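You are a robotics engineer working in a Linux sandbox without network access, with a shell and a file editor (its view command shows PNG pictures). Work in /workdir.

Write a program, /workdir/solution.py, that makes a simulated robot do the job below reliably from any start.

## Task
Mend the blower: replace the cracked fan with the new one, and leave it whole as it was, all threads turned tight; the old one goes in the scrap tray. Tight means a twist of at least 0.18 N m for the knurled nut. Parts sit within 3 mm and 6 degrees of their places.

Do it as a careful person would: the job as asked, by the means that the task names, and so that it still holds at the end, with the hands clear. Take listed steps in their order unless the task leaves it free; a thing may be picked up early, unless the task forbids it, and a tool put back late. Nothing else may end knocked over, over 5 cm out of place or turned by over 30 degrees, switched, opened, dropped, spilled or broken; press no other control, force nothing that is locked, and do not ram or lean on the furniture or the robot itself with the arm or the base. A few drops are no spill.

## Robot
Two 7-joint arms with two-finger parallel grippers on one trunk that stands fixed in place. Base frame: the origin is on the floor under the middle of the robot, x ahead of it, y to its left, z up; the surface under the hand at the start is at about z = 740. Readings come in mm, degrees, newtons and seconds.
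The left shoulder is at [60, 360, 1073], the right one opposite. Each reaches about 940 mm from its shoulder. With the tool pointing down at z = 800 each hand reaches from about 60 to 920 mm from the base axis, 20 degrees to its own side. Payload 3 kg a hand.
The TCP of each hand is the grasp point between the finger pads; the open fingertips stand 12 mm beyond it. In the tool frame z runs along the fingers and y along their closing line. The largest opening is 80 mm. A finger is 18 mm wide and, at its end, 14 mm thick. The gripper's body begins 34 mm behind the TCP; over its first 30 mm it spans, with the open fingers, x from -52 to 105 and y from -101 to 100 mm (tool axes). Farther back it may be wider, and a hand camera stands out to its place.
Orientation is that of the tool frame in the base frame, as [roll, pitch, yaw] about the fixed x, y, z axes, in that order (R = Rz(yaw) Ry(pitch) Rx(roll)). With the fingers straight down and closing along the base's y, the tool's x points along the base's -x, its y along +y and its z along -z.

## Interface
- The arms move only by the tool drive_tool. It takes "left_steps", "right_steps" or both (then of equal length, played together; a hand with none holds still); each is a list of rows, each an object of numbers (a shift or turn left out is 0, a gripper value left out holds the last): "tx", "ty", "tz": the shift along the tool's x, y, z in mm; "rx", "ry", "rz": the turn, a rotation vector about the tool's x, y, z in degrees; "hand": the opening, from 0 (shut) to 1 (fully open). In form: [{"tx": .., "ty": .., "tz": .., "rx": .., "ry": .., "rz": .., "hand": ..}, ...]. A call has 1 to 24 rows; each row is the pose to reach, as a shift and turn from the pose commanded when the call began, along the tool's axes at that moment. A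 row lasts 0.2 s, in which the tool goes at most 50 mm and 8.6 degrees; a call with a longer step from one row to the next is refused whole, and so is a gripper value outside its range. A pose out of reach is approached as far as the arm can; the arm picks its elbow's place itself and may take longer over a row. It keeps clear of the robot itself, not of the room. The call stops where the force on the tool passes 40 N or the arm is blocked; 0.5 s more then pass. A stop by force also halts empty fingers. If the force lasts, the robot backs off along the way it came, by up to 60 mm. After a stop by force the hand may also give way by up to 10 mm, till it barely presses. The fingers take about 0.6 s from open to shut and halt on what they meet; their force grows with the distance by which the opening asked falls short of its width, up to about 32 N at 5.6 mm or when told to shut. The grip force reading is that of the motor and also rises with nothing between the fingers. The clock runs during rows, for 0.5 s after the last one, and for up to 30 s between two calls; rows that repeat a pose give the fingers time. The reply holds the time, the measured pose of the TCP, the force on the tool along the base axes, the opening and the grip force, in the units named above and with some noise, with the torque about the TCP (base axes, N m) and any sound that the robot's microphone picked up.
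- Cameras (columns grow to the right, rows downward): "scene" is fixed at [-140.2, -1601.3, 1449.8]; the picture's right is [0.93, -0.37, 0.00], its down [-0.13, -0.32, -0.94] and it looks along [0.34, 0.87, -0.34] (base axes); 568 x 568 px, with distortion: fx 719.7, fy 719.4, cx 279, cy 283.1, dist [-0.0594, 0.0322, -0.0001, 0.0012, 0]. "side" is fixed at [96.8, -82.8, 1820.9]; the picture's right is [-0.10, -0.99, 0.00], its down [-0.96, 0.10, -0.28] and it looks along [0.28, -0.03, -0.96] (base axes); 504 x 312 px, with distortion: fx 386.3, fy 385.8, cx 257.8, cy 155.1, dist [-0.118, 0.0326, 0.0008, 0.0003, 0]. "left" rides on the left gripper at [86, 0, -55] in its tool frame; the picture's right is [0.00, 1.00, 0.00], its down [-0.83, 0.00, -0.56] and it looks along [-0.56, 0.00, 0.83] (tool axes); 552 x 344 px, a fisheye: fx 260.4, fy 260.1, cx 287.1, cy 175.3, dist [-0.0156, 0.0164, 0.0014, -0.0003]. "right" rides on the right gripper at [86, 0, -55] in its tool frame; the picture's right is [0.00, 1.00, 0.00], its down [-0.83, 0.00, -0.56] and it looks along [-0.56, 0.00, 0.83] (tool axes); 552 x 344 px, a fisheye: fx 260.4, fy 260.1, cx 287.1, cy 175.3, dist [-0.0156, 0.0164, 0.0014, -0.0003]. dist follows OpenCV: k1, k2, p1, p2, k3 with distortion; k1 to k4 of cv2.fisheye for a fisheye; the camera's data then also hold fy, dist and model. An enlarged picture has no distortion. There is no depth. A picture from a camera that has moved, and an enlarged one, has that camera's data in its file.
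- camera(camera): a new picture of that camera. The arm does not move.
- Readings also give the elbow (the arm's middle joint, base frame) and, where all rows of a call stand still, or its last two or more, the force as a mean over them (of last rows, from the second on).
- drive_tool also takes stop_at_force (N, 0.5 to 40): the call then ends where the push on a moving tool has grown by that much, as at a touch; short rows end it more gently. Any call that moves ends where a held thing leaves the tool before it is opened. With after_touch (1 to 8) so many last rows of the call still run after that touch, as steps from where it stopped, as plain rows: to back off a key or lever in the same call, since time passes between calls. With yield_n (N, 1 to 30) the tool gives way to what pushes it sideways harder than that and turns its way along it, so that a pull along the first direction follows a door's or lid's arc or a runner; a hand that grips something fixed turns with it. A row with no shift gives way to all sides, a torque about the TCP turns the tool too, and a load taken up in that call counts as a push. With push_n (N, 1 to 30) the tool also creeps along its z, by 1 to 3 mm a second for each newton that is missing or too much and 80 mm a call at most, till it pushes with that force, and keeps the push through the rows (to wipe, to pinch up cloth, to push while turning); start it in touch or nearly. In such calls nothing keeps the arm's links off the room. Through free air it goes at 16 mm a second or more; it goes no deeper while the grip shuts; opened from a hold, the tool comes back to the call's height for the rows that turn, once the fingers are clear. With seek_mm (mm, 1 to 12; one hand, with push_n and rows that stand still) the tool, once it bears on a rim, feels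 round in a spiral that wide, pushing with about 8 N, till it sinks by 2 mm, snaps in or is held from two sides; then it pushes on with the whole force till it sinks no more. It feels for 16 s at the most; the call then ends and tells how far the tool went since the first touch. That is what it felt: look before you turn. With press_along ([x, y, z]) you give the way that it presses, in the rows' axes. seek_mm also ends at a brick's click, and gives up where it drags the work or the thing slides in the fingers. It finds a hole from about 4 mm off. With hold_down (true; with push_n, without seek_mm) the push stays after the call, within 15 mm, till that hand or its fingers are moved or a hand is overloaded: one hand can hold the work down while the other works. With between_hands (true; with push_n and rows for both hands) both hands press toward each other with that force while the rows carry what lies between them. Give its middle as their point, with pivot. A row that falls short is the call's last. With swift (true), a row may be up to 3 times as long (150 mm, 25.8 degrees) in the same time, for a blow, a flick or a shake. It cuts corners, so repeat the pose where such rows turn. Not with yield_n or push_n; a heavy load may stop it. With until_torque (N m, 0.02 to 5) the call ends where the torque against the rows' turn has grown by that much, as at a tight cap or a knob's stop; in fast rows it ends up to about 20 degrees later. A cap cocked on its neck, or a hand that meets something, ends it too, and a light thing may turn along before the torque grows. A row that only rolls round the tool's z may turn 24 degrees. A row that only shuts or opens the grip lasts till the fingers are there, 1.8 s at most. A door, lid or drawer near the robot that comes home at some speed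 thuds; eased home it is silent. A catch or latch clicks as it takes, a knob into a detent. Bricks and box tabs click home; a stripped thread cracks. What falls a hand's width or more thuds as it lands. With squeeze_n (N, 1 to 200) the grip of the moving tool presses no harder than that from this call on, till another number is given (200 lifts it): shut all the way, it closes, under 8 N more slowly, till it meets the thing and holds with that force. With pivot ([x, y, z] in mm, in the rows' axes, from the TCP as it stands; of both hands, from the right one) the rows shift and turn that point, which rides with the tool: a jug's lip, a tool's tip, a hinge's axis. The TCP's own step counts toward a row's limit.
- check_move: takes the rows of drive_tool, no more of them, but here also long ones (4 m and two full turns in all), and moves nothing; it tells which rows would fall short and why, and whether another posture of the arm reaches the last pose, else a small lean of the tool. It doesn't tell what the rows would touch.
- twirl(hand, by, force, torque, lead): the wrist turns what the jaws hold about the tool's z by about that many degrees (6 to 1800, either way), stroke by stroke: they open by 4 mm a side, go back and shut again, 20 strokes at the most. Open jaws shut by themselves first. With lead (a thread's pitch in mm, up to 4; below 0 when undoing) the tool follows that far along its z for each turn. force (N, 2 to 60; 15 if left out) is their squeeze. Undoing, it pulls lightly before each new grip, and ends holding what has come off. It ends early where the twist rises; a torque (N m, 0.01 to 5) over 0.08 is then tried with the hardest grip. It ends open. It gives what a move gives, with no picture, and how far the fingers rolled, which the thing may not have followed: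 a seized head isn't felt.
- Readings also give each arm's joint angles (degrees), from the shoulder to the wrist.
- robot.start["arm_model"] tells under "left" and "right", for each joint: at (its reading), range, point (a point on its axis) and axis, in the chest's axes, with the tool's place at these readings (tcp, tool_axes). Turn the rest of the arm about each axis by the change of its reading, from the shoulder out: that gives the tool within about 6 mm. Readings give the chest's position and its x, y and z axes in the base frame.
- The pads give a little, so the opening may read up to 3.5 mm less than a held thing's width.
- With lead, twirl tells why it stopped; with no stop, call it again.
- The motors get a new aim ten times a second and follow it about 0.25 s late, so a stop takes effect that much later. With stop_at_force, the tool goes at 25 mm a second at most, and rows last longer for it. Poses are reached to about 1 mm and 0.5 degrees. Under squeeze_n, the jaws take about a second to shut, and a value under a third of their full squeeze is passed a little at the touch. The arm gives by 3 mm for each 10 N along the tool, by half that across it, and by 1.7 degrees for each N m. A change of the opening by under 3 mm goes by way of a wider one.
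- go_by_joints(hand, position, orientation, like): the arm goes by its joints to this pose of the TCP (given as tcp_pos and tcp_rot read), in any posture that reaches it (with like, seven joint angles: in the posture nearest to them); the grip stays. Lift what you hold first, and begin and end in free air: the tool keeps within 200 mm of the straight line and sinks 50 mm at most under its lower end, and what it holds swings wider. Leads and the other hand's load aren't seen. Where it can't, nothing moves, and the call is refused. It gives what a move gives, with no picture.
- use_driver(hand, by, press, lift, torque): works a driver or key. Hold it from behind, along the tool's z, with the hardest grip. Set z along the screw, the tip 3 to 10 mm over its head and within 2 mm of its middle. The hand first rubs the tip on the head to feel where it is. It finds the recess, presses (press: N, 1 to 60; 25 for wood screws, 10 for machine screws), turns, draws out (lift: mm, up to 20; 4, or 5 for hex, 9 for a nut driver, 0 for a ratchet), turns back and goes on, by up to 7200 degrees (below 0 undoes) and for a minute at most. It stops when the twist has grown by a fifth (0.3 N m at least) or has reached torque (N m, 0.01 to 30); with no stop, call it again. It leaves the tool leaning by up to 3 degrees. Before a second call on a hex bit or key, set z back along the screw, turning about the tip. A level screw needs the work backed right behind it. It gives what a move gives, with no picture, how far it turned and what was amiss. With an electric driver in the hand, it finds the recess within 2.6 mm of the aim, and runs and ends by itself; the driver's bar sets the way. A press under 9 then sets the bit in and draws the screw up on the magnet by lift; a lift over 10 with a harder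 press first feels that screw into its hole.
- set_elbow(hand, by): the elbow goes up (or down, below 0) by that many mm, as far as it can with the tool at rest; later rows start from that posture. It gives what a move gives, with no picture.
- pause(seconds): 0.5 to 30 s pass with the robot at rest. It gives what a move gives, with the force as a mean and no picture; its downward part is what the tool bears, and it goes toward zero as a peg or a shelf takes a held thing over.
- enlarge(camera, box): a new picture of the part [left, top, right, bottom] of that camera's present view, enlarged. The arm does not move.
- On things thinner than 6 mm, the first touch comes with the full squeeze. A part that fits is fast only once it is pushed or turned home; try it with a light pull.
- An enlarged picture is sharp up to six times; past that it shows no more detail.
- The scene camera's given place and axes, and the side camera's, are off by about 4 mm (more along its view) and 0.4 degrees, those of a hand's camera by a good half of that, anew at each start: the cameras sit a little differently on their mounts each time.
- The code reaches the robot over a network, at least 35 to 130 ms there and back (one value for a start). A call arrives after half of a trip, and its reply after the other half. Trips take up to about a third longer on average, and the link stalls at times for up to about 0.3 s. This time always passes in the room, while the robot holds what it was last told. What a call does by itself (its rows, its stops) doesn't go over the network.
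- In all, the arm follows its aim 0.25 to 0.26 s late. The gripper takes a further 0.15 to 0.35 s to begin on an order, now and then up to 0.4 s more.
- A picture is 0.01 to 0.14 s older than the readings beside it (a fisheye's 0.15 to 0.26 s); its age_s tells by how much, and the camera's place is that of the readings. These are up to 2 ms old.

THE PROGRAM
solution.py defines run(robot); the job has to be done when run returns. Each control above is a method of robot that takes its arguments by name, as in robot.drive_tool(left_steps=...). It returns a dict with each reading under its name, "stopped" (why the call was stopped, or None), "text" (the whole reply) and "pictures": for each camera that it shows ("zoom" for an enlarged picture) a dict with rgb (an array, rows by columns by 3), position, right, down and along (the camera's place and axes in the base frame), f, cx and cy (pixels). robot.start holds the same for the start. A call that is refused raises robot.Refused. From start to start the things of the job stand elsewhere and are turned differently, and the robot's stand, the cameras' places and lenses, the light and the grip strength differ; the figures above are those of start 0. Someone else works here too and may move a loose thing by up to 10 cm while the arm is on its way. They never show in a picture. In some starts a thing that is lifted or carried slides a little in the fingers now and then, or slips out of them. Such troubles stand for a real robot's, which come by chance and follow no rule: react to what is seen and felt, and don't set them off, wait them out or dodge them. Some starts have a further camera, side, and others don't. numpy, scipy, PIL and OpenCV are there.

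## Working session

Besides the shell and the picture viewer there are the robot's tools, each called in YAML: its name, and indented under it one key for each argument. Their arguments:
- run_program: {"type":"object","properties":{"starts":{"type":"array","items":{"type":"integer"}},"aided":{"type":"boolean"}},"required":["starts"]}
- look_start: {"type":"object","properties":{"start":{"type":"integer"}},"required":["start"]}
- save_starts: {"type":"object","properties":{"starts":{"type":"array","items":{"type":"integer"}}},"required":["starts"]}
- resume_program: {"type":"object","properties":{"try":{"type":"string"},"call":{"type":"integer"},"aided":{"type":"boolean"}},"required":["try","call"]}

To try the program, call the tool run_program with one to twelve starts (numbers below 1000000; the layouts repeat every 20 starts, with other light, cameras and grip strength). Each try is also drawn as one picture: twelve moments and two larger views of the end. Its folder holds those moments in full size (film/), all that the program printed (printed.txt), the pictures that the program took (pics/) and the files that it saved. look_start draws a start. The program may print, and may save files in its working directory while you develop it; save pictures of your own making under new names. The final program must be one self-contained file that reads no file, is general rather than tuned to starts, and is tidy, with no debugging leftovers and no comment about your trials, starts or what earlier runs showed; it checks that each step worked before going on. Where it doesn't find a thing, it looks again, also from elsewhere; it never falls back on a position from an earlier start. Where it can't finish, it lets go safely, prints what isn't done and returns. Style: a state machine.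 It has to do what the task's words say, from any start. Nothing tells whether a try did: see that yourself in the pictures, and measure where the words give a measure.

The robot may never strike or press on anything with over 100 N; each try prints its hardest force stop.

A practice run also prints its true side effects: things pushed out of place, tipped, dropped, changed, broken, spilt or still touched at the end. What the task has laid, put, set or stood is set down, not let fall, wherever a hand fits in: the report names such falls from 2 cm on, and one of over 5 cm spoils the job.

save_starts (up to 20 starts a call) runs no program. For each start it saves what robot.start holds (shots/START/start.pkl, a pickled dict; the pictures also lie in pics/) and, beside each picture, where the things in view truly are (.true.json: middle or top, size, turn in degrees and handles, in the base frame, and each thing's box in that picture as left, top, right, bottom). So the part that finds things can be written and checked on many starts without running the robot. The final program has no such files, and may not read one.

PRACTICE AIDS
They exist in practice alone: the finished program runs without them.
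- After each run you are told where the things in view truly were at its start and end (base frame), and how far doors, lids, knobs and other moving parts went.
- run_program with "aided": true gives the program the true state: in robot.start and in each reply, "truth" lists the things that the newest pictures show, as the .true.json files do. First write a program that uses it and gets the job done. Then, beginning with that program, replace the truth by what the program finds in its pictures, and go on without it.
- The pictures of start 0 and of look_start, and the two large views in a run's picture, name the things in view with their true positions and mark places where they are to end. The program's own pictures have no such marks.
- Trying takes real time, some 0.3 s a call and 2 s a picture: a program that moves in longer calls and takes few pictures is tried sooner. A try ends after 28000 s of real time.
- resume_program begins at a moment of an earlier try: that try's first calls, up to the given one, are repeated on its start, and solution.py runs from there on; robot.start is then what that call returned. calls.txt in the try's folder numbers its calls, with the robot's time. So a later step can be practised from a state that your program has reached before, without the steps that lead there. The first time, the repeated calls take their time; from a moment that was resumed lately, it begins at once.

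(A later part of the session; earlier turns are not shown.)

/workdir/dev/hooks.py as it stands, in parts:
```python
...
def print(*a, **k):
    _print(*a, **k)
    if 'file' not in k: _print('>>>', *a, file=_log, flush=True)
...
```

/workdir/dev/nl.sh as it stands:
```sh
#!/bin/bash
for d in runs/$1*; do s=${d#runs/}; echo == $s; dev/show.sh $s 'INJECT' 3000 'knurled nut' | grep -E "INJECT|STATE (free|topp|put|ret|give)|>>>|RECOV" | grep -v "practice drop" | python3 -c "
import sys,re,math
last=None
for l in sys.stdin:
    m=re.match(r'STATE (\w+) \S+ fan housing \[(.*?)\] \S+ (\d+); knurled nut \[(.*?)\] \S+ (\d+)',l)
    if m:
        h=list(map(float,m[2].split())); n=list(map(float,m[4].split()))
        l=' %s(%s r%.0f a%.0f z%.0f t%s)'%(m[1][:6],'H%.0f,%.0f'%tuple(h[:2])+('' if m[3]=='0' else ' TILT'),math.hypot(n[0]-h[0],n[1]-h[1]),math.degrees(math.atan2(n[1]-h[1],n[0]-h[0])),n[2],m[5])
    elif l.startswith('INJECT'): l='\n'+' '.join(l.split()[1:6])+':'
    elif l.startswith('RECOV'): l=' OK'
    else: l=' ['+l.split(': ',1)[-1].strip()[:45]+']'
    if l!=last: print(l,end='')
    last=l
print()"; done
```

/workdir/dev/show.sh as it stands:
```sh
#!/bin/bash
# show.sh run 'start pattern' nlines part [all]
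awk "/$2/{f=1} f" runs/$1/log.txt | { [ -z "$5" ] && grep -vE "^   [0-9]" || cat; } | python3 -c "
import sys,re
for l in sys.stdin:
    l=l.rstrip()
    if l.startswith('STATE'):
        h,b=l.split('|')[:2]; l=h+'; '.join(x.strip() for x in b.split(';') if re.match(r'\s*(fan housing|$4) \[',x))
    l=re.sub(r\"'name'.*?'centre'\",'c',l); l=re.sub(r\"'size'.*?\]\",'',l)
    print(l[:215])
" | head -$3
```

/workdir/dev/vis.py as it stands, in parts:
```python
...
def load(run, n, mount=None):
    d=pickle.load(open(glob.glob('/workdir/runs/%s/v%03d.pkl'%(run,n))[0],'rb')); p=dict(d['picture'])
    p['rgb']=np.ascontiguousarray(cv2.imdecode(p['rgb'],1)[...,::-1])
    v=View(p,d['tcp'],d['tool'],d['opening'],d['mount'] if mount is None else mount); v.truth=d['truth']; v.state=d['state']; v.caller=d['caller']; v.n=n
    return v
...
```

```bash
cd /workdir; sed -n 1,340p src/d_job.py
```

```text
# ---------------------------------------------------------------- the job

THREAD_PITCH = 1.25
WALL_RADIUS = 89.7
SHAFT_TIP_Z = RIM_Z - 9.0
TIGHTENING_TORQUE = 0.27
OVER_BLOWER_Z = RIM_Z + 60.0
LOOKOUT_Z = BENCH_Z + 245.0
OVER_ALL_Z = BENCH_Z + 325.0
LEAST_SUPPORT = 0.45
UNDER_RING_Z = BENCH_Z + 50.0


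def measure(view, shape, near, reach, rises=(0.0,), slack=(3.0, 1.0, 0.0)):
    """The pose of a part that stands about upright near a place, or by one of these rises over it."""
    cell = 0.8 if shape.circles[0][0] > 50 else 0.4
    votes = [vote_circles([view], shape, near + rise * UP, UP, reach, cell) for rise in rises]
    top, axis, _ = fit_circles([view], shape, likeliest(votes), slack)
    return Pose(top, axis, vote_circles([view], shape, top, axis, cell, cell).support)


def find(view, shape, near, reach):
    """Roughly where a part stands upright, at the height of near and within reach of it; or None."""
    if shape is NUT:
        pose, least = find_nut([view], near, reach)[0], 0.5
    elif shape in (NEW_FAN, OLD_FAN):
        pose, least = find_fan(view, 'white' if shape is NEW_FAN else 'tan', near, reach)[0], 0.55
    else:
        pose, least = vote_circles([view], shape, near, UP, reach, 2.0), 0.3
    return pose if pose.support >= least else None


Step = namedtuple('Step', 'aim hand part again')


class Job:
    """The state machine. Each state is a method that returns the next state."""

    STEPS = {
        'survey': Step('find the blower, the new fan and the tray', None, None, 'survey'),
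        'pull_guard': Step('take the guard off', 'left', 'guard', 'pull_guard'),
        'park_guard': Step('lay the guard aside', 'left', 'guard', 'pull_guard'),
        'undo_nut': Step('undo the nut', 'right', 'nut', 'undo_nut'),
        'park_nut': Step('lay the nut aside', 'right', 'nut', 'undo_nut'),
        'pull_old_fan': Step('take the cracked fan out', 'right', 'old_fan', 'pull_old_fan'),
        'scrap_old_fan': Step('lay the cracked fan in the scrap tray', 'right', 'old_fan', 'pull_old_fan'),
        'pick_new_fan': Step('pick up the new fan', 'left', 'new_fan', 'pick_new_fan'),
        'bring_new_fan': Step('bring the new fan to the shaft', 'left', 'new_fan', 'pick_new_fan'),
        'seat_new_fan': Step('slide the new fan home', 'left', 'new_fan', 'pick_new_fan'),
        'pick_nut': Step('pick up the nut', 'right', 'nut', 'pick_nut'),
        'bring_nut': Step('bring the nut to the shaft', 'right', 'nut', 'pick_nut'),
        'start_nut': Step('start the nut on its thread', 'right', 'nut', 'pick_nut'),
        'run_nut_down': Step('run the nut down', 'right', 'nut', 'pick_nut'),
        'tighten_nut': Step('tighten the nut', 'right', 'nut', 'pick_nut'),
        'pick_guard': Step('pick up the guard', 'left', 'guard', 'pick_guard'),
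        'bring_guard': Step('bring the guard to the housing', 'left', 'guard', 'pick_guard'),
        'press_guard': Step('press the guard on', 'left', 'guard', 'pick_guard'),
    }
    MOST_RECOVERIES = 8

    def __init__(self, robot):
        self.link = Link(robot)
        self.left, self.right = Arm(self.link, 'left'), Arm(self.link, 'right')
        self.housing, self.guard, self.nut = Part(HOUSING), Part(GUARD), Part(NUT)
        self.old_fan, self.new_fan = Part(OLD_FAN), Part(NEW_FAN)
        self.parts = (self.guard, self.nut, self.old_fan, self.new_fan)
        self.tray = self.bench = self.blade_turn = self.blower_home = None
        self.bad_spots, self.tipped_over = [], []
        self.step = self.STEPS['survey']

    def run(self):
        state, recoveries = 'survey', Counter()
        while state != 'done':
            self.step = self.STEPS.get(state, self.step)
            try:
                state = getattr(self, state)()
            except Trouble as trouble:
                print(f'Could not {self.step.aim}: {trouble}.')
                state = 'recover'
            if state == 'recover':
                recoveries[self.step.again] += 1
                if recoveries[self.step.again] > self.MOST_RECOVERIES:
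                    state = 'give_up'

    # ------------------------------------------------------------ getting about

    def travel(self, arm, to, yaw, pitch=0.0, opening=None):
        """Bring an empty hand to a pose, over whatever stands in between."""
        if apart(arm.tcp, to) < 45 and (abs(yaw - arm.yaw) < 20 or min(arm.tcp[2], to[2]) > RIM_Z):
            height = min(arm.tcp[2], to[2])
        elif self.bench and self.bench.way_width(arm.tcp, to) > 150:
            height = OVER_BLOWER_Z
        else:
            height = OVER_ALL_Z
        if arm.tcp[2] < height - 5:
            arm.move(at_height(arm.tcp, height))
        arm.swing(yaw, pace=23.0)
        if to[2] < height - 5:
            arm.move(at_height(to, height), yaw, pitch)
        arm.move(to, yaw, pitch, opening=opening)

    def stand_aside(self, arm):
        """Take a hand out of the other's way."""
        rest = np.array([430.0, 500.0 * arm.sign, OVER_ALL_Z])
        if np.linalg.norm(arm.tcp - rest) > 30:
            self.travel(arm, rest, 0.0, opening=80.0)

    def hover(self, arm, top, yaw=None, over=55.0):
        """Put the hand where its camera sees all of a part."""
        self.stand_aside(self.right if arm is self.left else self.left)
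        if yaw is None:
            yaw = 0.0 if top[2] > RIM_Z - 40 else self.easy_yaw(arm, top)
        self.travel(arm, arm.within_reach(top + over * UP + 25.0 * tool_axes(yaw, 0)[:, 0]), yaw, opening=80.0)

    def easy_yaw(self, arm, top):
        return self.bench.best_stance(arm, top, self.housing.top)[0]

    def seat(self, shape):
        """Where the top of a part belongs on the blower."""
        return at_height(self.housing.top, shape.seat)

    def on_blower(self, part):
        """Whether a part is on the blower's axis, if not yet home."""
        return (apart(part.top, self.housing.top) < 4 and part.tilt < 4
                and -3 < part.top[2] - part.shape.seat < 14)

    def riders(self):
        return [part for part in self.parts if self.on_blower(part)]

    def note_blower(self, place, riders):
        """The blower stands at this place, and these parts with it."""
        for part in (self.housing, *riders):
            part.place(at_height(place, part.top[2]))

    # ------------------------------------------------------------ looking

    def close_up(self, arm, shape, top, **options):
        view = arm.look_closely(top + shape.circles[0][1] * UP, shape.circles[0][0] + 14)
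        return measure(view, shape, top, 12.0, **options)

    def sight(self, arm, part):
        """Hover over a part that should stand upright, and measure where it is."""
        shape = part.shape
        for _ in range(5):
            self.hover(arm, part.top)
            pose = self.close_up(arm, shape, part.top) if arm.calibrated else None
            measured = pose and pose.support > LEAST_SUPPORT
            if not measured:
                pose = find(arm.look(), shape, part.top, 130.0) or self.search(arm, shape, part.top)
            if not pose:
                break
            shift = apart(pose.top, part.top)
            part.place(at_height(pose.top, part.top[2]))
            if measured and shift < 7:
                return
            if not arm.calibrated and shift < 25:
                self.calibrate(arm, part)
        raise Trouble(f'the {shape.name} is not to be seen where it was')

    def sight_blower(self, arm):
        """Measure where the housing stands."""
        riders = self.riders()
        self.sight(arm, self.housing)
        self.note_blower(self.housing.top, riders)

    def search(self, arm, shape, near):
        """Look for an upright part from higher up, and from several sides."""
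        for ahead, aside, z in ((-30, 0, 0), (-120, 120, 80), (-60, -120, 40)):
            place = np.array([np.clip(near[0] + ahead, 330, 620), near[1] + aside * arm.sign, OVER_ALL_Z + z])
            self.travel(arm, arm.within_reach(place), 0.0, 12.0, opening=80.0)
            pose = find(arm.look(), shape, near, 450.0)
            if pose:
                return pose
        return None

    def calibrate(self, arm, part):
        """Find how the camera sits on its mount, from views of a large round part from three sides."""
        shape = part.shape
        views, poses = [], []
        for yaw, over in ((-180.0 * arm.sign, 55.0), (-90.0 * arm.sign, 120.0), (0.0, 55.0)):
            self.hover(arm, part.top, yaw, over)
            views.append(arm.look_closely(part.top + shape.circles[0][1] * UP, shape.circles[0][0] + 14))
            poses.append(measure(views[-1], shape, part.top, 15.0, range(-8, 9, 2), slack=(3.0, 3.0, 0.0)))
        top = at_height((poses[0].top + poses[2].top) / 2, part.top[2])
        arm.mount[:3] = views[2].tool.T @ (top - poses[2].top)
        pose = fit_circles(views, shape, Pose(top, UP, 0), (2.0, 0.0, 0.0), calibrate=True)
        if pose.support < 0.35:
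            arm.mount[:] = 0
            raise Trouble(f'the views of the {shape.name} do not agree')
        part.place(pose.top)
        arm.calibrated = True

    def look_about(self, arm, part, near):
        """Look from up to three sides for a part that lies near a place, in whatever way; its likeliest pose.

        It stands upright if two views, taking it so, put it at the same place.
        """
        shape, views, close_views, upright = part.shape, [], [], []
        for yaw in (0.0, -90.0 * arm.sign, -180.0 * arm.sign):
            self.hover(arm, at_height(near, LOOKOUT_Z), yaw, over=0.0)
            views.append(arm.look())
            for z in [shape.seat] * (apart(near, self.housing.top) < 200) + [BENCH_Z + shape.height]:
                rough = find(views[-1], shape, at_height(near, z), 150.0)
                pose = rough and self.close_up(arm, shape, rough.top, rises=range(-4, 15, 2), slack=(3.0, 3.0, 3.0))
                if pose and pose.support > 0.62:
                    if any(np.linalg.norm((pose.top - top) * (1, 1, 0.5)) < 2.5 for top in upright):
                        return pose
                    upright.append(pose.top)
            close_views.append(arm.look_closely(at_height(near, RIM_Z - 50), 150.0))
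        others = [other.top for other in self.parts if other is not part and not self.on_blower(other)]
        if shape is not NUT:
            return find_askew(close_views, shape, at_height(near, RIM_Z - 30), 120.0, others)
        patch = find_loose_nut(views, near, 150.0)
        on_hub = patch.top[2] > RIM_Z - 25 and apart(patch.top, self.housing.top) < 25
        return find_askew(close_views, shape, patch.top, 20.0, others) if on_hub else patch

    def track_down(self, arm, part):
        """Find a part that has fallen or been moved. A nut that shows nowhere may be hidden in the blower."""
        shape = part.shape
        arm.move(at_height(arm.tcp, max(arm.tcp[2], LOOKOUT_Z)))
        pose = self.look_about(arm, part, part.top)
        if pose.support < 0.42:
            rough = self.search(arm, shape, at_height(part.top, BENCH_Z + shape.height))
            if rough:
                pose = likeliest([pose, self.look_about(arm, part, rough.top)])
        if pose.support >= 0.42:
            part.place(pose.top, pose.axis)
        elif shape is NUT:
            glimpsed = pose.support > 0.05 and apart(pose.top, self.housing.top) < BASE_SIDE
            part.place(pose.top if glimpsed else at_height(self.housing.top, BASE_Z), heading(0))
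        else:
            raise Trouble(f'the {shape.name} is nowhere to be seen')

    def check_home(self, arm, part, within):
        """Look whether a part that has just been let go sits in its place on the blower."""
        shape = part.shape
        self.hover(arm, at_height(self.housing.top, max(shape.seat, RIM_Z)))
        if shape is not GUARD:
            self.sight_blower(arm)
        pose = self.close_up(arm, shape, self.seat(shape), rises=range(-2, 9, 2), slack=(3.0, 3.0, 3.0))
        if pose.support < LEAST_SUPPORT:
            raise Trouble(f'the {shape.name} is not to be seen on the blower')
        part.place(pose.top, pose.axis)
        if not self.on_blower(part) or part.top[2] > shape.seat + within or part.tilt > 2:
            raise Trouble(f'the {shape.name} is not home')

    # ------------------------------------------------------------ handling

    def take(self, arm, part, yaw=None, pitch=0.0, standoff=18.0):
        """Come down on a part that has just been sighted, and grip it."""
        yaw = arm.yaw if yaw is None else yaw
        place, back = part.top + part.shape.grip * UP, -tool_axes(yaw, pitch)[:, 2]
        self.travel(arm, place + standoff * back, yaw, pitch, opening=part.shape.width + 18)
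        if not arm.feel(place - arm.tcp, 6.0, pace=4.0):
            arm.settle(place, yaw, pitch)
        elif (arm.tcp - place) @ back > 4:
            raise Trouble(f'the fingers met something over the {part.shape.name}')
        arm.grip(part)

    def leave(self, arm):
        """Let go of the held part and rise from it."""
        arm.release(arm.held.shape.width + 18)
        arm.move(arm.tcp + 30 * UP, pace=15.0)

    def carry(self, arm, to, yaw):
        """Take the held part to over a place, just clear of the blower."""
        part = arm.held
        height = RIM_Z + 10 + part.shape.radius / 10 + part.depth
        if arm.tcp[2] < height - 3:
            if apart(arm.tcp, self.housing.top) > 200:
                arm.move(at_height(arm.tcp, height), pace=20.0)
            elif arm.feel((height - arm.tcp[2]) * UP, 10.0 if part.tilt < 4 else 5.0, pace=5.0):
                raise Trouble(f'the {part.shape.name} sticks')
        arm.swing(yaw, pace=15.0)
        arm.move(at_height(to, height), yaw, pace=25.0)

    def set_down(self, arm, place):
        """Lower the held part until the bench or the tray takes it at this place."""
        part = arm.held
        top = place + part.shape.height * UP
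        arm.move(place + (part.depth + 20) * UP, pace=20.0)
        if not arm.feel((top[2] - 10 - arm.tcp[2]) * UP, 3.0, pace=2.0):
            raise Trouble(f'nothing took the weight of the {part.shape.name}')
        part.place(top)
        self.leave(arm)

    def park(self, arm):
        """Lay the held part on a free piece of bench."""
        shape = arm.held.shape
        others = [(part.top, part.shape.radius + 60) for part in self.parts if part is not arm.held and part.lies_flat]
        spot = self.bench.free_spot(arm, max(shape.radius, 30.0), self.housing.top, others + self.bad_spots)
        try:
            self.carry(arm, spot, self.easy_yaw(arm, spot + shape.height * UP))
            self.set_down(arm, spot)
        except Trouble:
            if arm.held:
                self.bad_spots.append((spot, 40.0))
            raise

    def line_up(self, arm, yaw, foot_z, most_tilt):
        """Bring the held part onto the blower's axis, its foot at this height."""
        part, shape = arm.held, arm.held.shape
        self.carry(arm, self.housing.top, yaw)
        pose = self.close_up(arm, shape, arm.tcp - shape.grip * UP, rises=range(-8, 5, 2), slack=(3.0, 3.0, 5.0))
        if pose.support < 0.38 or angle_between(pose.axis, -arm.axes[:, 2]) > most_tilt:
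            raise Trouble(f'the {shape.name} has shifted in the fingers')
        arm.hold = (pose.top - arm.tcp) @ arm.axes
        pitch = -math.degrees(math.asin(-(pose.axis @ arm.axes)[0]))
        top = at_height(self.housing.top, foot_z + shape.height)
        aim = top - tool_axes(yaw, pitch) @ arm.hold
        arm.move(aim + 10 * UP, yaw, pitch, pace=15.0)
        if arm.feel(aim - arm.tcp, 4.0):
            raise Trouble(f'the {shape.name} met something over the blower')
        arm.settle(aim, yaw, pitch, within=0.6)
        part.place(top)

    def regrip_nut(self, yaw):
        """Take a new hold of the nut on the shaft."""
        arm = self.right
        arm.release(NUT.width + 12)
        arm.roll(yaw)
        arm.settle(self.nut.top + NUT.grip * UP, yaw, within=0.9)
        arm.grip(self.nut)

    def turn_nut(self, yaw, **options):
        """One stroke along the thread; tells whether it went all the way."""
        arm, first_yaw = self.right, self.right.yaw
        through = arm.roll(yaw, (yaw - first_yaw) / 360 * THREAD_PITCH, **options)
        self.nut.top[2] = max(self.nut.top[2] + (arm.yaw - first_yaw) / 360 * THREAD_PITCH, NUT.seat)
        return through

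    @staticmethod
    def is_fast(arm, pull=4.0):
        """A light pull tells whether the blower has hold of the part in the hand."""
        before = arm.tcp
        fast = arm.feel(6 * UP, pull, pace=1.0) and arm.tcp[2] < before[2] + 2.5
        if fast:
            arm.move(before)
        return fast
```

```bash
cd /workdir; sed -n 340,670p src/d_job.py
```

```text
        return fast

    def let_go(self, arm):
        """Put down what a hand still holds: aside if it is free, else where it sticks."""
        if arm.held and not arm.feel(6 * UP, 4.0, pace=1.0):
            self.park(arm)
        if arm.held:
            self.leave(arm)

    def lower_away(self, arm):
        """As a last resort, set what a hand still holds on whatever is under it."""
        if arm.held:
            arm.feel((BENCH_Z - arm.tcp[2]) * UP, 3.0)
            self.leave(arm)

    def grip_wall(self, arm, side):
        """Grip the wall of the housing on the side that faces this way."""
        place = self.housing.top + WALL_RADIUS * side - 10 * UP
        yaw = wrapped(math.degrees(math.atan2(side[1], side[0])) + 90, 180.0)
        self.travel(arm, place + 30 * UP, yaw, opening=30.0)
        if arm.feel(place - arm.tcp, 6.0, pace=4.0):
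            raise Trouble('the fingers met something over the housing')
        arm.settle(place, yaw)
        arm.drive([{'hand': 0.0}])

    def leave_wall(self, arm, start):
        """Let go of the housing, which was gripped at start, and see where it stands."""
        self.note_blower(self.housing.top + arm.tcp - start, self.riders())
        arm.release(30.0)
        arm.move(arm.tcp + 30 * UP, pace=15.0)
        self.sight_blower(arm)

    def tip_blower(self, arm, edge):
        """Tip the blower slowly over the edge of its base that faces this way, draw it back a little, stand it up."""
        self.grip_wall(arm, -edge)
        start, pivot = arm.tcp, at_height(self.housing.top + BASE_SIDE / 2 * edge, BENCH_Z)
        turns = Rotation.from_rotvec(np.outer(range(0, 41, 2), np.cross(UP, edge)), degrees=True).as_matrix()
        poses = [(pivot + turn @ (start - pivot), turn @ arm.axes) for turn in turns]
        arm.follow(poses[1:], stop_at_force=25.0)
        reached = round(angle_between(-arm.axes[:, 2], UP) / 2)
        arm.feel(-20 * edge, 20.0)
        back = (arm.tcp - poses[reached][0]) @ edge * edge
        arm.follow([(place + back, axes) for place, axes in poses[reached::-1] + poses[:1]])
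        self.leave_wall(arm, start)

    def shift_blower(self, arm, place):
        """Draw the blower over the bench to a place."""
        shift = (place - self.housing.top) * (1, 1, 0)
        self.grip_wall(arm, shift / np.linalg.norm(shift))
        start = arm.tcp
        arm.feel(shift, 25.0, pace=4.0)
        self.leave_wall(arm, start)

    # ------------------------------------------------------------ states

    def survey(self):
        views = []
        for x, y in ((475.0, 280.0), (400.0, 400.0), (560.0, 220.0)):
            for arm in (self.left, self.right):
                self.travel(arm, np.array([x, y * arm.sign, BENCH_Z + 490]), 0.0, 12.0, opening=80.0)
            views += [self.left.look(), self.right.look()]
            middle = np.array([550.0, 0.0, 0.0])
            guard, fan = ([find(view, shape, at_height(middle, z), 600.0) for view in views]
                          for shape, z in ((GUARD, GUARD.seat), (NEW_FAN, BENCH_Z + NEW_FAN.height)))
            tray, tray_turn = max((find_tray(view, middle, 700.0) for view in views), key=lambda seen: seen[0].support)
            if any(guard) and any(fan) and tray.support > 0.6:
                guard, fan = (likeliest(filter(None, poses)).top for poses in (guard, fan))
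                self.tray = tray.top
                self.new_fan.place(fan)
                for part in (self.housing, self.old_fan, self.nut, self.guard):
                    part.place(at_height(guard, part.shape.seat))
                self.bench = BenchMap(views, guard, fan, tray.top, tray_turn)
                return 'pull_guard'
        raise Trouble('not all of them are in view')

    def pull_guard(self):
        arm = self.left
        if self.guard.lies_flat:
            return 'undo_nut'
        self.sight(arm, self.guard)
        self.note_blower(self.guard.top, (self.nut, self.old_fan))
        self.take(arm, self.guard)
        if arm.feel(20 * UP, 25.0):
            raise Trouble('the guard sticks')
        return 'park_guard'

    def park_guard(self):
        self.park(self.left)
        self.sight(self.left, self.guard)
        return 'undo_nut'

    def undo_nut(self):
        arm = self.right
        if self.nut.lies_flat:
            return 'pull_old_fan'
        self.sight_blower(arm)
        if self.blade_turn is None:
            self.blade_turn = find_fan(arm.look(), 'tan', self.seat(OLD_FAN), 10.0)[1]
        low, high = arm.yaw_range(self.housing.top)
        self.take(arm, self.nut, low)
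        for _ in range(16):
            near_end = self.nut.top[2] > NUT.seat + 4.5
            if near_end and not self.is_fast(arm, 7.0):
                return 'park_nut'
            if arm.yaw > low + 10:
                self.regrip_nut(low)
            self.turn_nut(high, until_torque=0.15 if near_end else 1.0)
        raise Trouble('the nut does not come off')

    def park_nut(self):
        self.park(self.right)
        self.sight(self.right, self.nut)
        return 'pull_old_fan'

    def pull_old_fan(self):
        self.sight(self.right, self.old_fan)
        self.take(self.right, self.old_fan)
        return 'scrap_old_fan'

    def scrap_old_fan(self):
        arm = self.right
        self.carry(arm, self.tray, self.easy_yaw(arm, self.tray + 10 * UP))
        pose, _ = find_tray(arm.look(), self.tray, 130.0)
        if pose.support < 0.2:
            raise Trouble('the tray is not in view')
        self.tray = pose.top
        arm.move(at_height(self.tray, arm.tcp[2]))
        self.set_down(arm, at_height(self.tray, TRAY_FLOOR_Z))
        self.sight(arm, self.old_fan)
        if apart(self.old_fan.top, self.tray) > 30:
            raise Trouble('the cracked fan is not in the tray')
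        return 'pick_new_fan'

    def pick_new_fan(self):
        arm = self.left
        self.sight_blower(arm)
        self.sight(arm, self.new_fan)
        if self.on_blower(self.new_fan):
            self.take(arm, self.new_fan)
            return 'seat_new_fan'
        self.new_fan.turn = find_fan(arm.look(), 'white', self.new_fan.top, 10.0)[1]
        self.take(arm, self.new_fan)
        return 'bring_new_fan'

    def bring_new_fan(self):
        yaw = wrapped(self.blade_turn - self.new_fan.turn + 30, 120.0) - 30
        self.line_up(self.left, yaw, SHAFT_TIP_Z + 5, 5.0)
        return 'seat_new_fan'

    def seat_new_fan(self):
        arm = self.left
        if not arm.feel((NEW_FAN.seat + 4 - arm.held_top[2]) * UP, 5.0):
            arm.feel(-8 * UP, 4.0, pace=0.8)
        if arm.held_top[2] > NEW_FAN.seat + 2:
            arm.drive([{}, {}], push_n=10.0, seek_mm=4.0)
        if abs(arm.held_top[2] - NEW_FAN.seat) > 3:
            raise Trouble('the fan does not slide down the shaft')
        self.leave(arm)
        self.check_home(arm, self.new_fan, 2.5)
        return 'pick_nut'

    def pick_nut(self):
        arm = self.right
        self.sight_blower(arm)
        self.sight(arm, self.nut)
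        if self.on_blower(self.nut):
            self.take(arm, self.nut, arm.yaw_range(self.housing.top)[1])
            return 'start_nut'
        self.take(arm, self.nut)
        return 'bring_nut'

    def bring_nut(self):
        self.line_up(self.right, self.right.yaw_range(self.housing.top)[1], SHAFT_TIP_Z + 4, 3.0)
        return 'start_nut'

    def start_nut(self):
        arm = self.right
        low, high = arm.yaw_range(self.housing.top)
        for _ in range(3):
            if not arm.feel(-13 * UP, 4.0, pace=2.0):
                raise Trouble('the nut does not meet the shaft')
            arm.roll(low, push_n=4.0, until_torque=0.15)
            self.nut.place(at_height(self.housing.top, arm.held_top[2]))
            if self.is_fast(arm):
                return 'run_nut_down'
            arm.roll(high)
        raise Trouble('the thread does not catch')

    def run_nut_down(self):
        low, high = self.right.yaw_range(self.housing.top)
        for _ in range(14):
            self.regrip_nut(high)
            near_seat = self.nut.top[2] < NUT.seat + 3.2
            if not self.turn_nut(low, pace=12.0 if near_seat else 23.0, until_torque=0.12) and near_seat:
                return 'tighten_nut'
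        raise Trouble('the nut does not come to its seat')

    def tighten_nut(self):
        arm = self.right
        self.nut.place(self.seat(NUT))
        self.regrip_nut(arm.yaw_range(self.housing.top)[1] - 100)
        reply = self.link.act('twirl', hand=arm.side, by=720.0, torque=TIGHTENING_TORQUE, lead=THREAD_PITCH, force=30.0)
        self.leave(arm)
        if 'rose to the torque' not in reply['text']:
            raise Trouble('the twist did not rise')
        self.check_home(arm, self.nut, 2.0)
        return 'pick_guard'

    def pick_guard(self):
        arm = self.left
        if self.on_blower(self.guard):
            self.sight(arm, self.guard)
            self.take(arm, self.guard)
            return 'press_guard'
        self.sight_blower(arm)
        self.sight(arm, self.guard)
        self.take(arm, self.guard)
        return 'bring_guard'

    def bring_guard(self):
        yaw = float(np.clip(-self.guard.turn, *self.left.yaw_range(self.housing.top)))
        self.line_up(self.left, yaw, RIM_Z + 4, 5.0)
        return 'press_guard'

    def press_guard(self):
        arm = self.left
        arm.feel((GUARD.seat - 6 - arm.held_top[2]) * UP, 10.0, pace=2.0)
        if 'snap' not in str(self.link.readings.get('heard')) and not self.is_fast(arm):
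            raise Trouble('the guard has not snapped on')
        self.leave(arm)
        self.check_home(arm, self.guard, 2.5)
        self.stand_aside(arm)
        print('The blower is mended.')
        return 'done'

    def recover(self):
        """After trouble: empty the hand and find the step's part again."""
        if not self.step.part:
            return self.step.again
        arm, part = getattr(self, self.step.hand), getattr(self, self.step.part)
        self.let_go(arm)
        riders = self.riders()
        self.track_down(arm, part)
        if part.tilt < 2.5 and abs(part.top[2] - part.shape.seat) < 2.5:
            self.note_blower(part.top, riders)
        distance = apart(part.top, self.housing.top)
        if part is self.nut and (part.tilt > 80 or part.top[2] < UNDER_RING_Z):
            if distance < self.room_for_nut() - 8:
                return 'free_nut'
            if part.tilt > 80:
                return 'topple_nut'
        in_the_open = part.lies_flat and distance > 190 and self.blower_home is None
        return self.step.again if in_the_open or self.on_blower(part) else 'put_straight'

    def room_for_nut(self):
        """How far from the blower's axis a nut on the bench must lie for the hand to get at it."""
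        return 160.0 if self.nut.lies_flat else 180.0

    def free_nut(self):
        """Tip a nut out of the blower, or draw the blower away from a nut that lies beside it."""
        arm = self.right
        self.sight_blower(arm)
        self.hover(arm, at_height(self.housing.top, LOOKOUT_Z), over=0.0)
        edges = find_base(arm.look(), self.housing.top)
        way = (self.nut.top - self.housing.top) * (1, 1, 0)
        edge = max(edges, key=way.dot)
        if self.blower_home is None:
            self.blower_home = self.housing.top
        if way @ edge > BASE_SIDE / 2 + 8:
            self.shift_blower(arm, self.nut.top - way * self.room_for_nut() / np.linalg.norm(way))
            return 'recover'
        if way @ edge < BASE_SIDE / 2 - 12:
            downhill = np.cross(UP, way) if self.nut.top[2] > UNDER_RING_Z else way
            edge = max(edges, key=lambda side: side @ (downhill - (0, 30, 0))
                       - 200 * sum(side @ tried > 0.8 for tried in self.tipped_over))
        self.tipped_over.append(edge)
        self.nut.place(self.nut.top + (BASE_SIDE / 2 - way @ edge) * edge)
        self.tip_blower(arm, edge)
        return 'recover'

    def topple_nut(self):
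        """Push over a nut that stands on its edge, away from the blower."""
        arm, nut = self.right, self.nut
        away = nut.axis * np.sign(nut.axis @ (nut.top - self.housing.top))
        start = at_height(nut.top - 28 * away, BENCH_Z + 36)
        yaw = self.easy_yaw(arm, start)
        self.travel(arm, start + 30 * UP, yaw, opening=0.0)
        if arm.feel(start - arm.tcp, 6.0, pace=4.0) or arm.feel(32 * away, 6.0):
            raise Trouble('the fingers met something beside the nut')
        return 'recover'

    def put_straight(self):
        """Take a part that lies awkwardly, as nearly along its axis as there is room for, and lay it flat."""
        arm, part = getattr(self, self.step.hand), getattr(self, self.step.part)
        yaw, pitch = self.bench.best_stance(arm, part.top, self.housing.top, part.axis, range(-15, 46, 5))
        self.travel(arm, at_height(part.top, LOOKOUT_Z), yaw, pitch)
        self.take(arm, part, yaw, pitch, standoff=50.0)
        self.park(arm)
        self.sight(arm, part)
        self.tipped_over.clear()
        return self.step.again if self.blower_home is None else 'return_blower'

    def return_blower(self):
        self.sight_blower(self.right)
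        if apart(self.housing.top, self.blower_home) > 15:
            self.shift_blower(self.right, self.blower_home)
        if apart(self.housing.top, self.blower_home) > 25:
            raise Trouble('the blower is not back in its place')
        self.blower_home = None
        return self.step.again

    def give_up(self):
        for arm in (self.left, self.right):
            for action in (self.let_go, self.lower_away, self.stand_aside):
                try:
                    action(arm)
                except Trouble as trouble:
                    print(f'Could not clear the {arm.side} hand: {trouble}.')
        steps = list(self.STEPS.values())
        print('Not done:', '; '.join(step.aim for step in steps[steps.index(self.step):]) + '.')
        return 'done'


def run(robot):
    Job(robot).run()
```

```bash
cd /workdir; cat dev/hooks.py dev/nutloop.py; sed -i "s/'STATE park_nut'/'INJECT'/" dev/nl.sh; bash dev/nl.sh 031
```

```text
# ===== development hooks =====
import pickle as _pk, sys as _sys, io as _io, os as _os
np.set_printoptions(precision=1, suppress=True, linewidth=250)
_log = open('log.txt', 'w')
def LOG(*a): print(*a, file=_log, flush=True)
_print = print
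def print(*a, **k):
    _print(*a, **k)
    if 'file' not in k: _print('>>>', *a, file=_log, flush=True)
_S = {'n': 0, 'truth': {}, 'state': '', 'job': None}
_NAMES = {'housing': 'fan housing', 'guard': 'fan guard', 'nut': 'knurled nut', 'new fan': 'fan', 'cracked fan': 'cracked fan'}
def _top(t):
    xy = t['handles'][0] if 'handles' in t else t['centre']
    return np.array([xy[0], xy[1], t['foot_top_z'][1]])
class _Spy:
    def __init__(s, robot): s.r = robot; s.start = robot.start; s.Refused = robot.Refused
    def __getattr__(s, name):
        def call(**kw):
            o = getattr(s.r, name)(**kw)
            for t in o.get('truth') or []: _S['truth'][t['name']] = t
            if name not in ('camera', 'enlarge'):
                side = kw.get('hand') or ('left' if 'left_steps' in kw else 'right' if 'right_steps' in kw else _S.get('side', 'left')); _S['side'] = side
                rows = kw.get(side + '_steps', [])
                ls = o['text'].split('\n'); k = [i for i, l in enumerate(ls) if l.startswith('chest axes')]
                LOG('   %.1f %s %s n%d %s' % (o['clock'], side[0], name[:5], len(rows), {a: b for a, b in kw.items() if 'steps' not in a and a != 'hand'} or ''), o[side+'_tcp_pos'], o[side+'_tcp_rot'], 'F', o[side+'_contact_force'], 'T', o[side+'_ft_torque'][2], 'w', o[side+'_gripper_width'], o[side+'_gripper_force'], ' | '.join(ls[k[0]+1:])[:200] if k else '')
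            return o
        return call
_vinit = View.__init__
def _v(s, *a):
    _vinit(s, *a); _S['n'] += 1; s.n = _S['n']
    p = dict(s.picture); p['rgb'] = cv2.imencode('.png', p['rgb'][..., ::-1])[1]
    _pk.dump(dict(picture=p, tcp=s.tcp, tool=s.tool, opening=s.opening, mount=s.mount.copy(), truth=dict(_S['truth']), state=_S['state'], caller=_sys._getframe(2).f_code.co_name), open('v%03d.pkl' % s.n, 'wb'))
View.__init__ = _v
def _err(shape, pose):
    t = _S['truth'].get(_NAMES[shape.name])
    return '' if t is None else 'err %s tilt %s yaw %s' % (pose.top - _top(t), t['tilt'], t['yaw'])
_measure, _find = measure, find
def measure(view, shape, *a, **k):
    p = _measure(view, shape, *a, **k)
    LOG('  MEASURE v%d' % view.n, shape.name, p.top, 'axis', p.axis[:2]*57.3, 'sup %.2f' % p.support, 'intool', (p.top-view.tcp)@view.tool, _err(shape, p))
    with open('meas.pkl', 'ab') as f: _pk.dump((view.n, shape.name, tuple(p)), f)
    return p
def find(view, shape, *a, **k):
    p = _find(view, shape, *a, **k)
    LOG('  FIND v%d' % view.n, shape.name, *((p.top, 'sup %.2f' % p.support, _err(shape, p)) if p else ('none',)))
    return p
_fa = find_askew
def find_askew(views, shape, *a):
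    import time; t0 = time.time()
    p = _fa(views, shape, *a)
    LOG('  ASKEW', [v.n for v in views], shape.name, *((p.top, 'tilt %.0f az %.0f' % (angle_between(p.axis, UP), math.degrees(math.atan2(p.axis[1], p.axis[0]))), 'sup %.2f' % p.support) if p else ('none',)), _S['truth'].get(_NAMES[shape.name]), '%.0fs' % (time.time() - t0))
    return p
def _wrap(name):
    f = getattr(Job, name)
    def g(s):
        _S['state'] = name
        LOG('STATE', name, s.link.readings['clock'], '| ' + '; '.join('%s %s %s %s' % (n, _top(t), t['yaw'], t['tilt']) for n, t in _S['truth'].items() if n in _NAMES.values()), '| mounts', np.round(s.left.mount, 2).tolist(), np.round(s.right.mount, 2).tolist())
        if name == STOP_AT: raise SystemExit
        return f(s)
    setattr(Job, name, g)
for _n in [*Job.STEPS, 'recover', 'put_straight', 'free_nut', 'topple_nut', 'return_blower', 'give_up']: _wrap(_n)
Job.MOST_RECOVERIES = 6
STOP_AT = None
def run(robot):
    try: Job(_Spy(robot)).run()
    except SystemExit: pass
_fl = find_loose_nut
def find_loose_nut(views, *a):
    p = _fl(views, *a); t = _S['truth'].get('knurled nut') or {}
    LOG('  LOOSE', [v.n for v in views], p.top, 'dir %.0f' % math.degrees(math.atan2(p.axis[1], p.axis[0])), 'sup %.2f' % p.support, t.get('centre'), t.get('yaw'), t.get('tilt'), t.get('size'))
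    return p

# ===== practice: drop the nut again and again while it is carried off the blower =====
import random as _rnd
_park_nut = Job.park_nut
def _pn(s):
    arm = s.right; k = _S['drop'] = _S.get('drop', 0) + 1
    if k > _DROPS: return _park_nut(s)
    r = _rnd.Random(int(s.link.robot.start['right_contact_force'][0] * 1000 + s.housing.top[0] * 100 + s.link.readings['clock'] * 10))
    s.carry(arm, s.housing.top, 0.0)
    way, d, pace = heading(r.uniform(-150, -30)), r.uniform(*_RANGE), r.choice((12, 18, 25))
    n = int((d + 90) / pace) + 1; start = arm.tcp
    rows = [dict(zip(('tx', 'ty', 'tz'), map(float, arm.axes.T @ way * pace * (i + 1)))) for i in range(n)]
    rows[max(0, int(d / pace) - 1)]['hand'] = 36 / 80
    LOG('INJECT', k, 'd %.0f pace %d' % (d, pace), way)
    s.link.act('drive_tool', right_steps=rows)
    s.link.act('drive_tool', right_steps=[{'hand': 0.0}])
    part = arm.forget_hold(); part.place(start + way * (d + 10)); _S['fresh'] = True
    raise Trouble('practice drop')
Job.park_nut = _pn
_pof = Job.pull_old_fan
def _po(s):
    if _S['drop'] > _DROPS or _S['drop'] == _DROPS and _FINISH: return _pof(s)
    LOG('RECOVERED', _S['drop'], s.link.readings['clock'])
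    if _S['drop'] == _DROPS: raise SystemExit
    s.step = s.STEPS['park_nut'] = Step('lay the nut aside (%d)' % _S['drop'], 'right', 'nut', 'undo_nut')
    s.sight(s.right, s.nut); s.take(s.right, s.nut)
    _COUNT.clear()
    return 'park_nut'
Job.pull_old_fan = _po
_COUNT = Counter(); Counter = lambda: _COUNT
_DROPS, _RANGE, _FINISH = 3, (15, 120), False
== 031_start169

1 d 102 pace 12: free_n(H410,-46 r311 a-146 z29 t90) free_n(H415,-26 r327 a-144 z29 t90) free_n(H392,-21 r312 a-140 z29 t90) free_n(H413,-24 r326 a-143 z29 t90) free_n(H409,-46 r310 a-146 z29 t90) free_n(H412,-25 r325 a-143 z29 t90) give_u(H389,-19 r311 a-140 z29 t90) [lay the nut aside; take the cracked fan out; ]
== 031_start170

1 d 103 pace 18: OK [the fingers met something over the nut.] OK
2 d 85 pace 18: free_n(H412,-123 r82 a-114 z779 t90) put_st(H410,-101 r167 a-105 z754 t180) return(H410,-101 r572 a-102 z754 t180) OK
3 d 36 pace 18: free_n(H413,-121 r72 a-92 z779 t90) put_st(H411,-100 r152 a-90 z754 t180) return(H411,-100 r572 a-102 z754 t180) OK
== 031_start171

1 d 42 pace 25: free_n(H439,-38 r71 a-112 z760 t0) free_n(H440,-16 r126 a-105 z754 t0) put_st(H448,17 r160 a-105 z754 t0) return(H448,17 r543 a-92 z754 t0) OK
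2 d 44 pace 18: topple(H437,-39 r172 a-130 z773 t90) put_st(H437,-39 r186 a-127 z754 t0) OK
3 d 111 pace 25: free_n(H437,-39 r121 a-30 z764 t162) free_n(H415,-38 r146 a-26 z754 t180) put_st(H402,-34 r160 a-25 z754 t180) return(H402,-34 r487 a-96 z754 t180) OK
== 031_start172

1 d 24 pace 25: free_n(H449,-40 r56 a-113 z760 t0) free_n(H449,-19 r125 a-98 z754 t0) put_st(H452,13 r157 a-98 z754 t0) return(H452,13 r544 a-91 z754 t0) OK
2 d 82 pace 18: free_n(H447,-39 r65 a-59 z825 t165) free_n(H426,-40 r73 a-29 z823 t166) topple(H427,-63 r177 a87 z773 t90) [there is no room for the hand.] topple(H427,-63 r177 a87 z773 t90) [there is no room for the hand.] topple(H427,-63 r177 a87 z773 t90) [there is no room for the hand.] topple(H427,-63 r177 a87 z773 t90) [there is no room for the hand.] give_u(H427,-63 r177 a87 z773 t90) [lay the nut aside (1); take the cracked fan o]
== 031_start173

1 d 82 pace 25: free_n(H546,-15 r73 a-107 z760 t0) free_n(H541,8 r128 a-92 z754 t0) put_st(H543,39 r159 a-93 z754 t0) return(H543,39 r248 a-125 z754 t0) OK
2 d 90 pace 12: free_n(H548,-13 r70 a-73 z823 t166) free_n(H528,-18 r72 a-16 z822 t165) put_st(H533,-39 r159 a107 z754 t180) [there is no room for the hand.] put_st(H533,-39 r159 a107 z754 t180) [there is no room for the hand.] put_st(H533,-39 r159 a107 z754 t180) [there is no room for the hand.] put_st(H533,-39 r159 a107 z754 t180) [there is no room for the hand.] give_u(H533,-39 r159 a107 z754 t180) [lay the nut aside (1); take the cracked fan o]
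== 031_start174

1 d 36 pace 25: free_n(H493,75 r50 a-154 z830 t18) free_n(H478,92 r73 a-61 z822 t14) free_n(H461,78 r72 a2 z822 t14) free_n(H476,62 r73 a113 z821 t17) free_n(H492,77 r72 a-169 z819 t17) put_st(H478,95 r193 a-33 z754 t180) return(H478,95 r250 a-101 z754 t180) OK
2 d 16 pace 18: free_n(H492,76 r68 a-114 z760 t180) free_n(H508,91 r142 a-125 z772 t144) topple(H530,121 r179 a-125 z772 t144) put_st(H530,121 r183 a-126 z754 t180) return(H530,121 r249 a-115 z754 t180) OK
3 d 45 pace 25: free_n(H493,76 r71 a-106 z760 t0) free_n(H510,92 r128 a-122 z754 t0) put_st(H525,117 r158 a-122 z754 t0) return(H525,117 r249 a-124 z754 t0) OK
== 031_start175

1 d 41 pace 25: free_n(H457,-128 r66 a-154 z779 t90) put_st(H469,-109 r195 a-124 z754 t180) return(H469,-109 r546 a-104 z754 t180) OK
2 d 30 pace 12: OK
3 d 74 pace 25: free_n(H458,-126 r68 a-156 z779 t90) put_st(H469,-108 r206 a-127 z754 t0) return(H469,-108 r549 a-104 z754 t0) OK
== 031_start176

1 d 96 pace 25: free_n(H440,54 r71 a-79 z830 t13) free_n(H424,62 r72 a-66 z830 t14) free_n(H415,41 r71 a59 z826 t14) free_n(H435,30 r72 a115 z825 t14) free_n(H444,47 r72 a-118 z823 t14) free_n(H426,58 r72 a-48 z821 t15) give_u(H419,36 r153 a71 z754 t0) [lay the nut aside; take the cracked fan out; ]
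```

```bash
cd /workdir; python3 - <<'E'
import json,glob,math
import numpy as np
for d in sorted(glob.glob('shots/*'),key=lambda s:int(s.split('/')[1]))[:20]:
    T={}
    for f in glob.glob(d+'/**/*.true.json',recursive=True):
        j=json.load(open(f)); 
        for t in (j if isinstance(j,list) else j.get('things',[])): T[t['name']]=t
    h=T.get('fan housing'); 
    print(d,' '.join('%s(%.0f,%.0f)'%(n[:10],t['centre'][0]-h['centre'][0],t['centre'][1]-h['centre'][1]) for n,t in T.items() if n not in('fan housing','fan guard','knurled nut','cracked fan')), h['centre'],h['yaw'])
E
bash dev/show.sh 031_start171 'INJECT 2' 40 'knurled nut' | cut -c1-200; cat runs/031_start171/printed.txt | tail -20
```

```text
INJECT 2 d 44 pace 18 [-0.8 -0.6 -0. ]
>>> Could not lay the nut aside (1): practice drop.
STATE recover 340.2 fan housing [437. -39. 852.] -92.0 0; knurled nut [ 327. -171.  773.] -11.0 90
  FIND v47 nut none
  FIND v47 nut [ 327.2 -175.6  754. ] sup 0.81 err [  0.2  -4.6 -19. ] tilt 90 yaw -11.0
  MEASURE v48 nut [ 324.2 -165.8  768.8] axis [-3.8 -1. ] sup 0.41 intool [ 43.5 -94.4 215.9] err [-2.8  5.2 -4.2] tilt 90 yaw -11.0
  FIND v50 nut none
  FIND v50 nut [ 325.7 -169.6  754. ] sup 0.61 err [ -1.3   1.4 -19. ] tilt 90 yaw -11.0
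  MEASURE v51 nut [ 330.1 -169.4  771.7] axis [1.4 0.4] sup 0.34 intool [ 76.4  59.1 213. ] err [ 3.1  1.6 -1.3] tilt 90 yaw -11.0
  FIND v53 nut none
  FIND v53 nut [ 321.2 -174.1  754. ] sup 0.86 err [ -5.8  -3.1 -19. ] tilt 90 yaw -11.0
  MEASURE v54 nut [ 330.7 -169.6  767.9] axis [-1.  1.] sup 0.32 intool [-86.1 101.5 216.4] err [ 3.7  1.4 -5.1] tilt 90 yaw -11.0
  LOOSE [47, 50, 53] [ 325.7 -172.6  760. ] dir 87 sup 0.75 [327.0, -171.0, 754.0] -11.0 90 [30.0, 29.0, 14.0]
STATE topple_nut 350.1 fan housing [437. -39. 852.] -92.0 0; knurled nut [ 327. -171.  773.] -11.0 90
STATE recover 363.0 fan housing [437. -39. 852.] -92.0 0; knurled nut [ 324. -187.  754.] 61.0 0
  FIND v56 nut [ 286.7 -184.6  846. ] sup 0.54 err [-37.3   2.4  92. ] tilt 0 yaw 61.0
  MEASURE v57 nut [ 284.4 -186.6  847.2] axis [-1.3 -1.4] sup 0.33 intool [ 17.5 -13.9 138.3] err [-39.6   0.4  93.2] tilt 0 yaw 61.0
  FIND v56 nut [ 324.2 -187.6  754. ] sup 0.99 err [ 0.2 -0.6  0. ] tilt 0 yaw 61.0
  MEASURE v58 nut [ 322.6 -187.3  755.9] axis [-0.2  0.1] sup 0.97 intool [-20.8 -15.5 229.6] err [-1.4 -0.3  1.9] tilt 0 yaw 61.0
  FIND v60 nut [ 322.7 -220.6  846. ] sup 0.53 err [ -1.3 -33.6  92. ] tilt 0 yaw 61.0
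  MEASURE v61 nut [ 326.3 -222.4  845.6] axis [-0.5 -0.3] sup 0.40 intool [ 25.   -0.7 140.5] err [  2.3 -35.4  91.6] tilt 0 yaw 61.0
  FIND v60 nut [ 324.2 -187.6  754. ] sup 0.99 err [ 0.2 -0.6  0. ] tilt 0 yaw 61.0
  MEASURE v62 nut [ 322.8 -187.5  755.8] axis [ 0.  -0.2] sup 0.97 intool [ -9.4   3.  230.5] err [-1.2 -0.5  1.8] tilt 0 yaw 61.0
STATE put_straight 371.3 fan housing [437. -39. 852.] -92.0 0; knurled nut [ 324. -187.  754.] 61.0 0
  MEASURE v63 nut [ 430.7 -525.3  754.8] axis [0. 0.] sup 0.81 intool [-25.4  -0.2  53.3] err [-0.3 -0.3  0.8] tilt 0 yaw 0.0
STATE undo_nut 402.5 fan housing [437. -39. 852.] -92.0 0; knurled nut [ 431. -525.  754.] 0.0 0
RECOVERED 2 402.5
  MEASURE v64 nut [ 430.5 -525.1  755. ] axis [0. 0.] sup 0.81 intool [-24.9  -0.1  54. ] err [-0.5 -0.1  1. ] tilt 0 yaw 0.0
INJECT 3 d 111 pace 25 [ 0.8 -0.6 -0. ]
>>> Could not lay the nut aside (2): practice drop.
STATE recover 423.2 fan housing [437. -39. 852.] -92.0 0; knurled nut [542. -99. 764.] 60.0 162
  FIND v65 nut none
  FIND v65 nut none
  FIND v67 nut [ 537.4 -138.9  846. ] sup 0.54 err [ -4.6 -39.9  82. ] tilt 162 yaw 60.0
  MEASURE v68 nut [ 536.3 -139.5  839.1] axis [1.1 0.6] sup 0.34 intool [ -0.2  -3.6 145.3] err [ -5.7 -40.5  75.1] tilt 162 yaw 60.0
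  FIND v67 nut [543.4 -96.9 754. ] sup 0.99 err [  1.4   2.1 -10. ] tilt 162 yaw 60.0
  MEASURE v69 nut [ 543.5 -100.3  759.6] axis [15.8 -0.1] sup 0.91 intool [-39.3 -10.1 224.9] err [ 1.5 -1.3 -4.4] tilt 162 yaw 60.0
  FIND v71 nut none
  FIND v71 nut [540.4 -99.9 754. ] sup 0.97 err [ -1.6  -0.9 -10. ] tilt 162 yaw 60.0
  MEASURE v72 nut [ 545.3 -100.7  763.9] axis [ 6.4 -0.8] sup 0.94 intool [-12.1 -13.7 221.5] err [ 3.3 -1.7 -0.1] tilt 162 yaw 60.0
Could not lay the nut aside: practice drop.
Could not lay the nut aside (1): practice drop.
Could not lay the nut aside (2): practice drop.Traceback (most recent call last):
  File "<stdin>", line 9, in <module>
  File "<stdin>", line 9, in <genexpr>
KeyError: 'centre'
```

```bash
cd /workdir; python3 - <<'E'
import json,glob,math
import numpy as np
for d in sorted(glob.glob('shots/*'),key=lambda s:int(s.split('/')[1]))[:20]:
    T={}
    for f in glob.glob(d+'/**/*.true.json',recursive=True):
        j=json.load(open(f)); 
        for t in (j if isinstance(j,list) else j.get('things',[])):
            if 'centre' in t: T[t['name']]=t
    h=T.get('fan housing'); 
    print(d,' '.join('%s(%.0f,%.0f)'%(n[:10],t['centre'][0]-h['centre'][0],t['centre'][1]-h['centre'][1]) for n,t in T.items() if n not in('fan housing','fan guard','knurled nut','cracked fan')), h['centre'],h['yaw'])
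E
```

```text
shots/0 fan(-13,247) leaflet(307,-96) scrap tray(-3,-359) [418.0, -18.0, 796.0] -91.0
shots/1 fan(64,350) leaflet(352,-118) scrap tray(21,-392) [445.0, 58.0, 796.0] -61.0
shots/2 fan(98,366) scrap tray(23,-310) leaflet(300,7) [433.0, 16.0, 796.0] -44.0
shots/3 fan(56,332) scrap tray(-132,-338) [635.0, -44.0, 796.0] -66.0
shots/4 fan(-82,266) leaflet(270,-172) scrap tray(-77,-380) [520.0, 113.0, 796.0] -67.0
shots/5 fan(163,267) scrap tray(35,-316) leaflet(326,-77) [443.0, -81.0, 796.0] -141.0
shots/6 fan(12,335) scrap tray(-4,-285) leaflet(335,-62) [441.0, -133.0, 796.0] -93.0
shots/7 fan(-28,270) scrap tray(15,-265) leaflet(308,-45) [519.0, -190.0, 796.0] -73.0
shots/8 fan(141,417) scrap tray(77,-291) [544.0, 31.0, 796.0] -93.0
shots/9 fan(50,369) leaflet(304,45) scrap tray(-13,-298) [411.0, -46.0, 796.0] -107.0
shots/10 fan(109,273) scrap tray(-2,-367) leaflet(312,-131) [412.0, -124.0, 796.0] -87.0
shots/11 fan(-24,279) leaflet(290,-29) scrap tray(-33,-295) [441.0, -37.0, 796.0] -93.0
shots/12 fan(154,311) leaflet(258,-57) scrap tray(-36,-292) [448.0, -40.0, 796.0] -90.0
shots/13 fan(-43,309) scrap tray(-57,-351) leaflet(284,6) [547.0, -16.0, 796.0] -77.0
shots/14 fan(95,332) scrap tray(157,-320) leaflet(371,98) [494.0, 74.0, 796.0] -48.0
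shots/15 fan(191,268) scrap tray(40,-347) leaflet(335,-111) [458.0, -130.0, 796.0] -122.0
shots/16 fan(190,267) leaflet(320,-75) scrap tray(22,-317) [440.0, 54.0, 796.0] -115.0
shots/17 fan(215,223) scrap tray(24,-256) leaflet(295,-214) [462.0, -23.0, 796.0] -83.0
shots/18 fan(18,291) scrap tray(-77,-287) leaflet(269,56) [510.0, -59.0, 796.0] -86.0
shots/19 fan(112,322) leaflet(325,-174) scrap tray(76,-357) [413.0, 65.0, 796.0] -51.0
```

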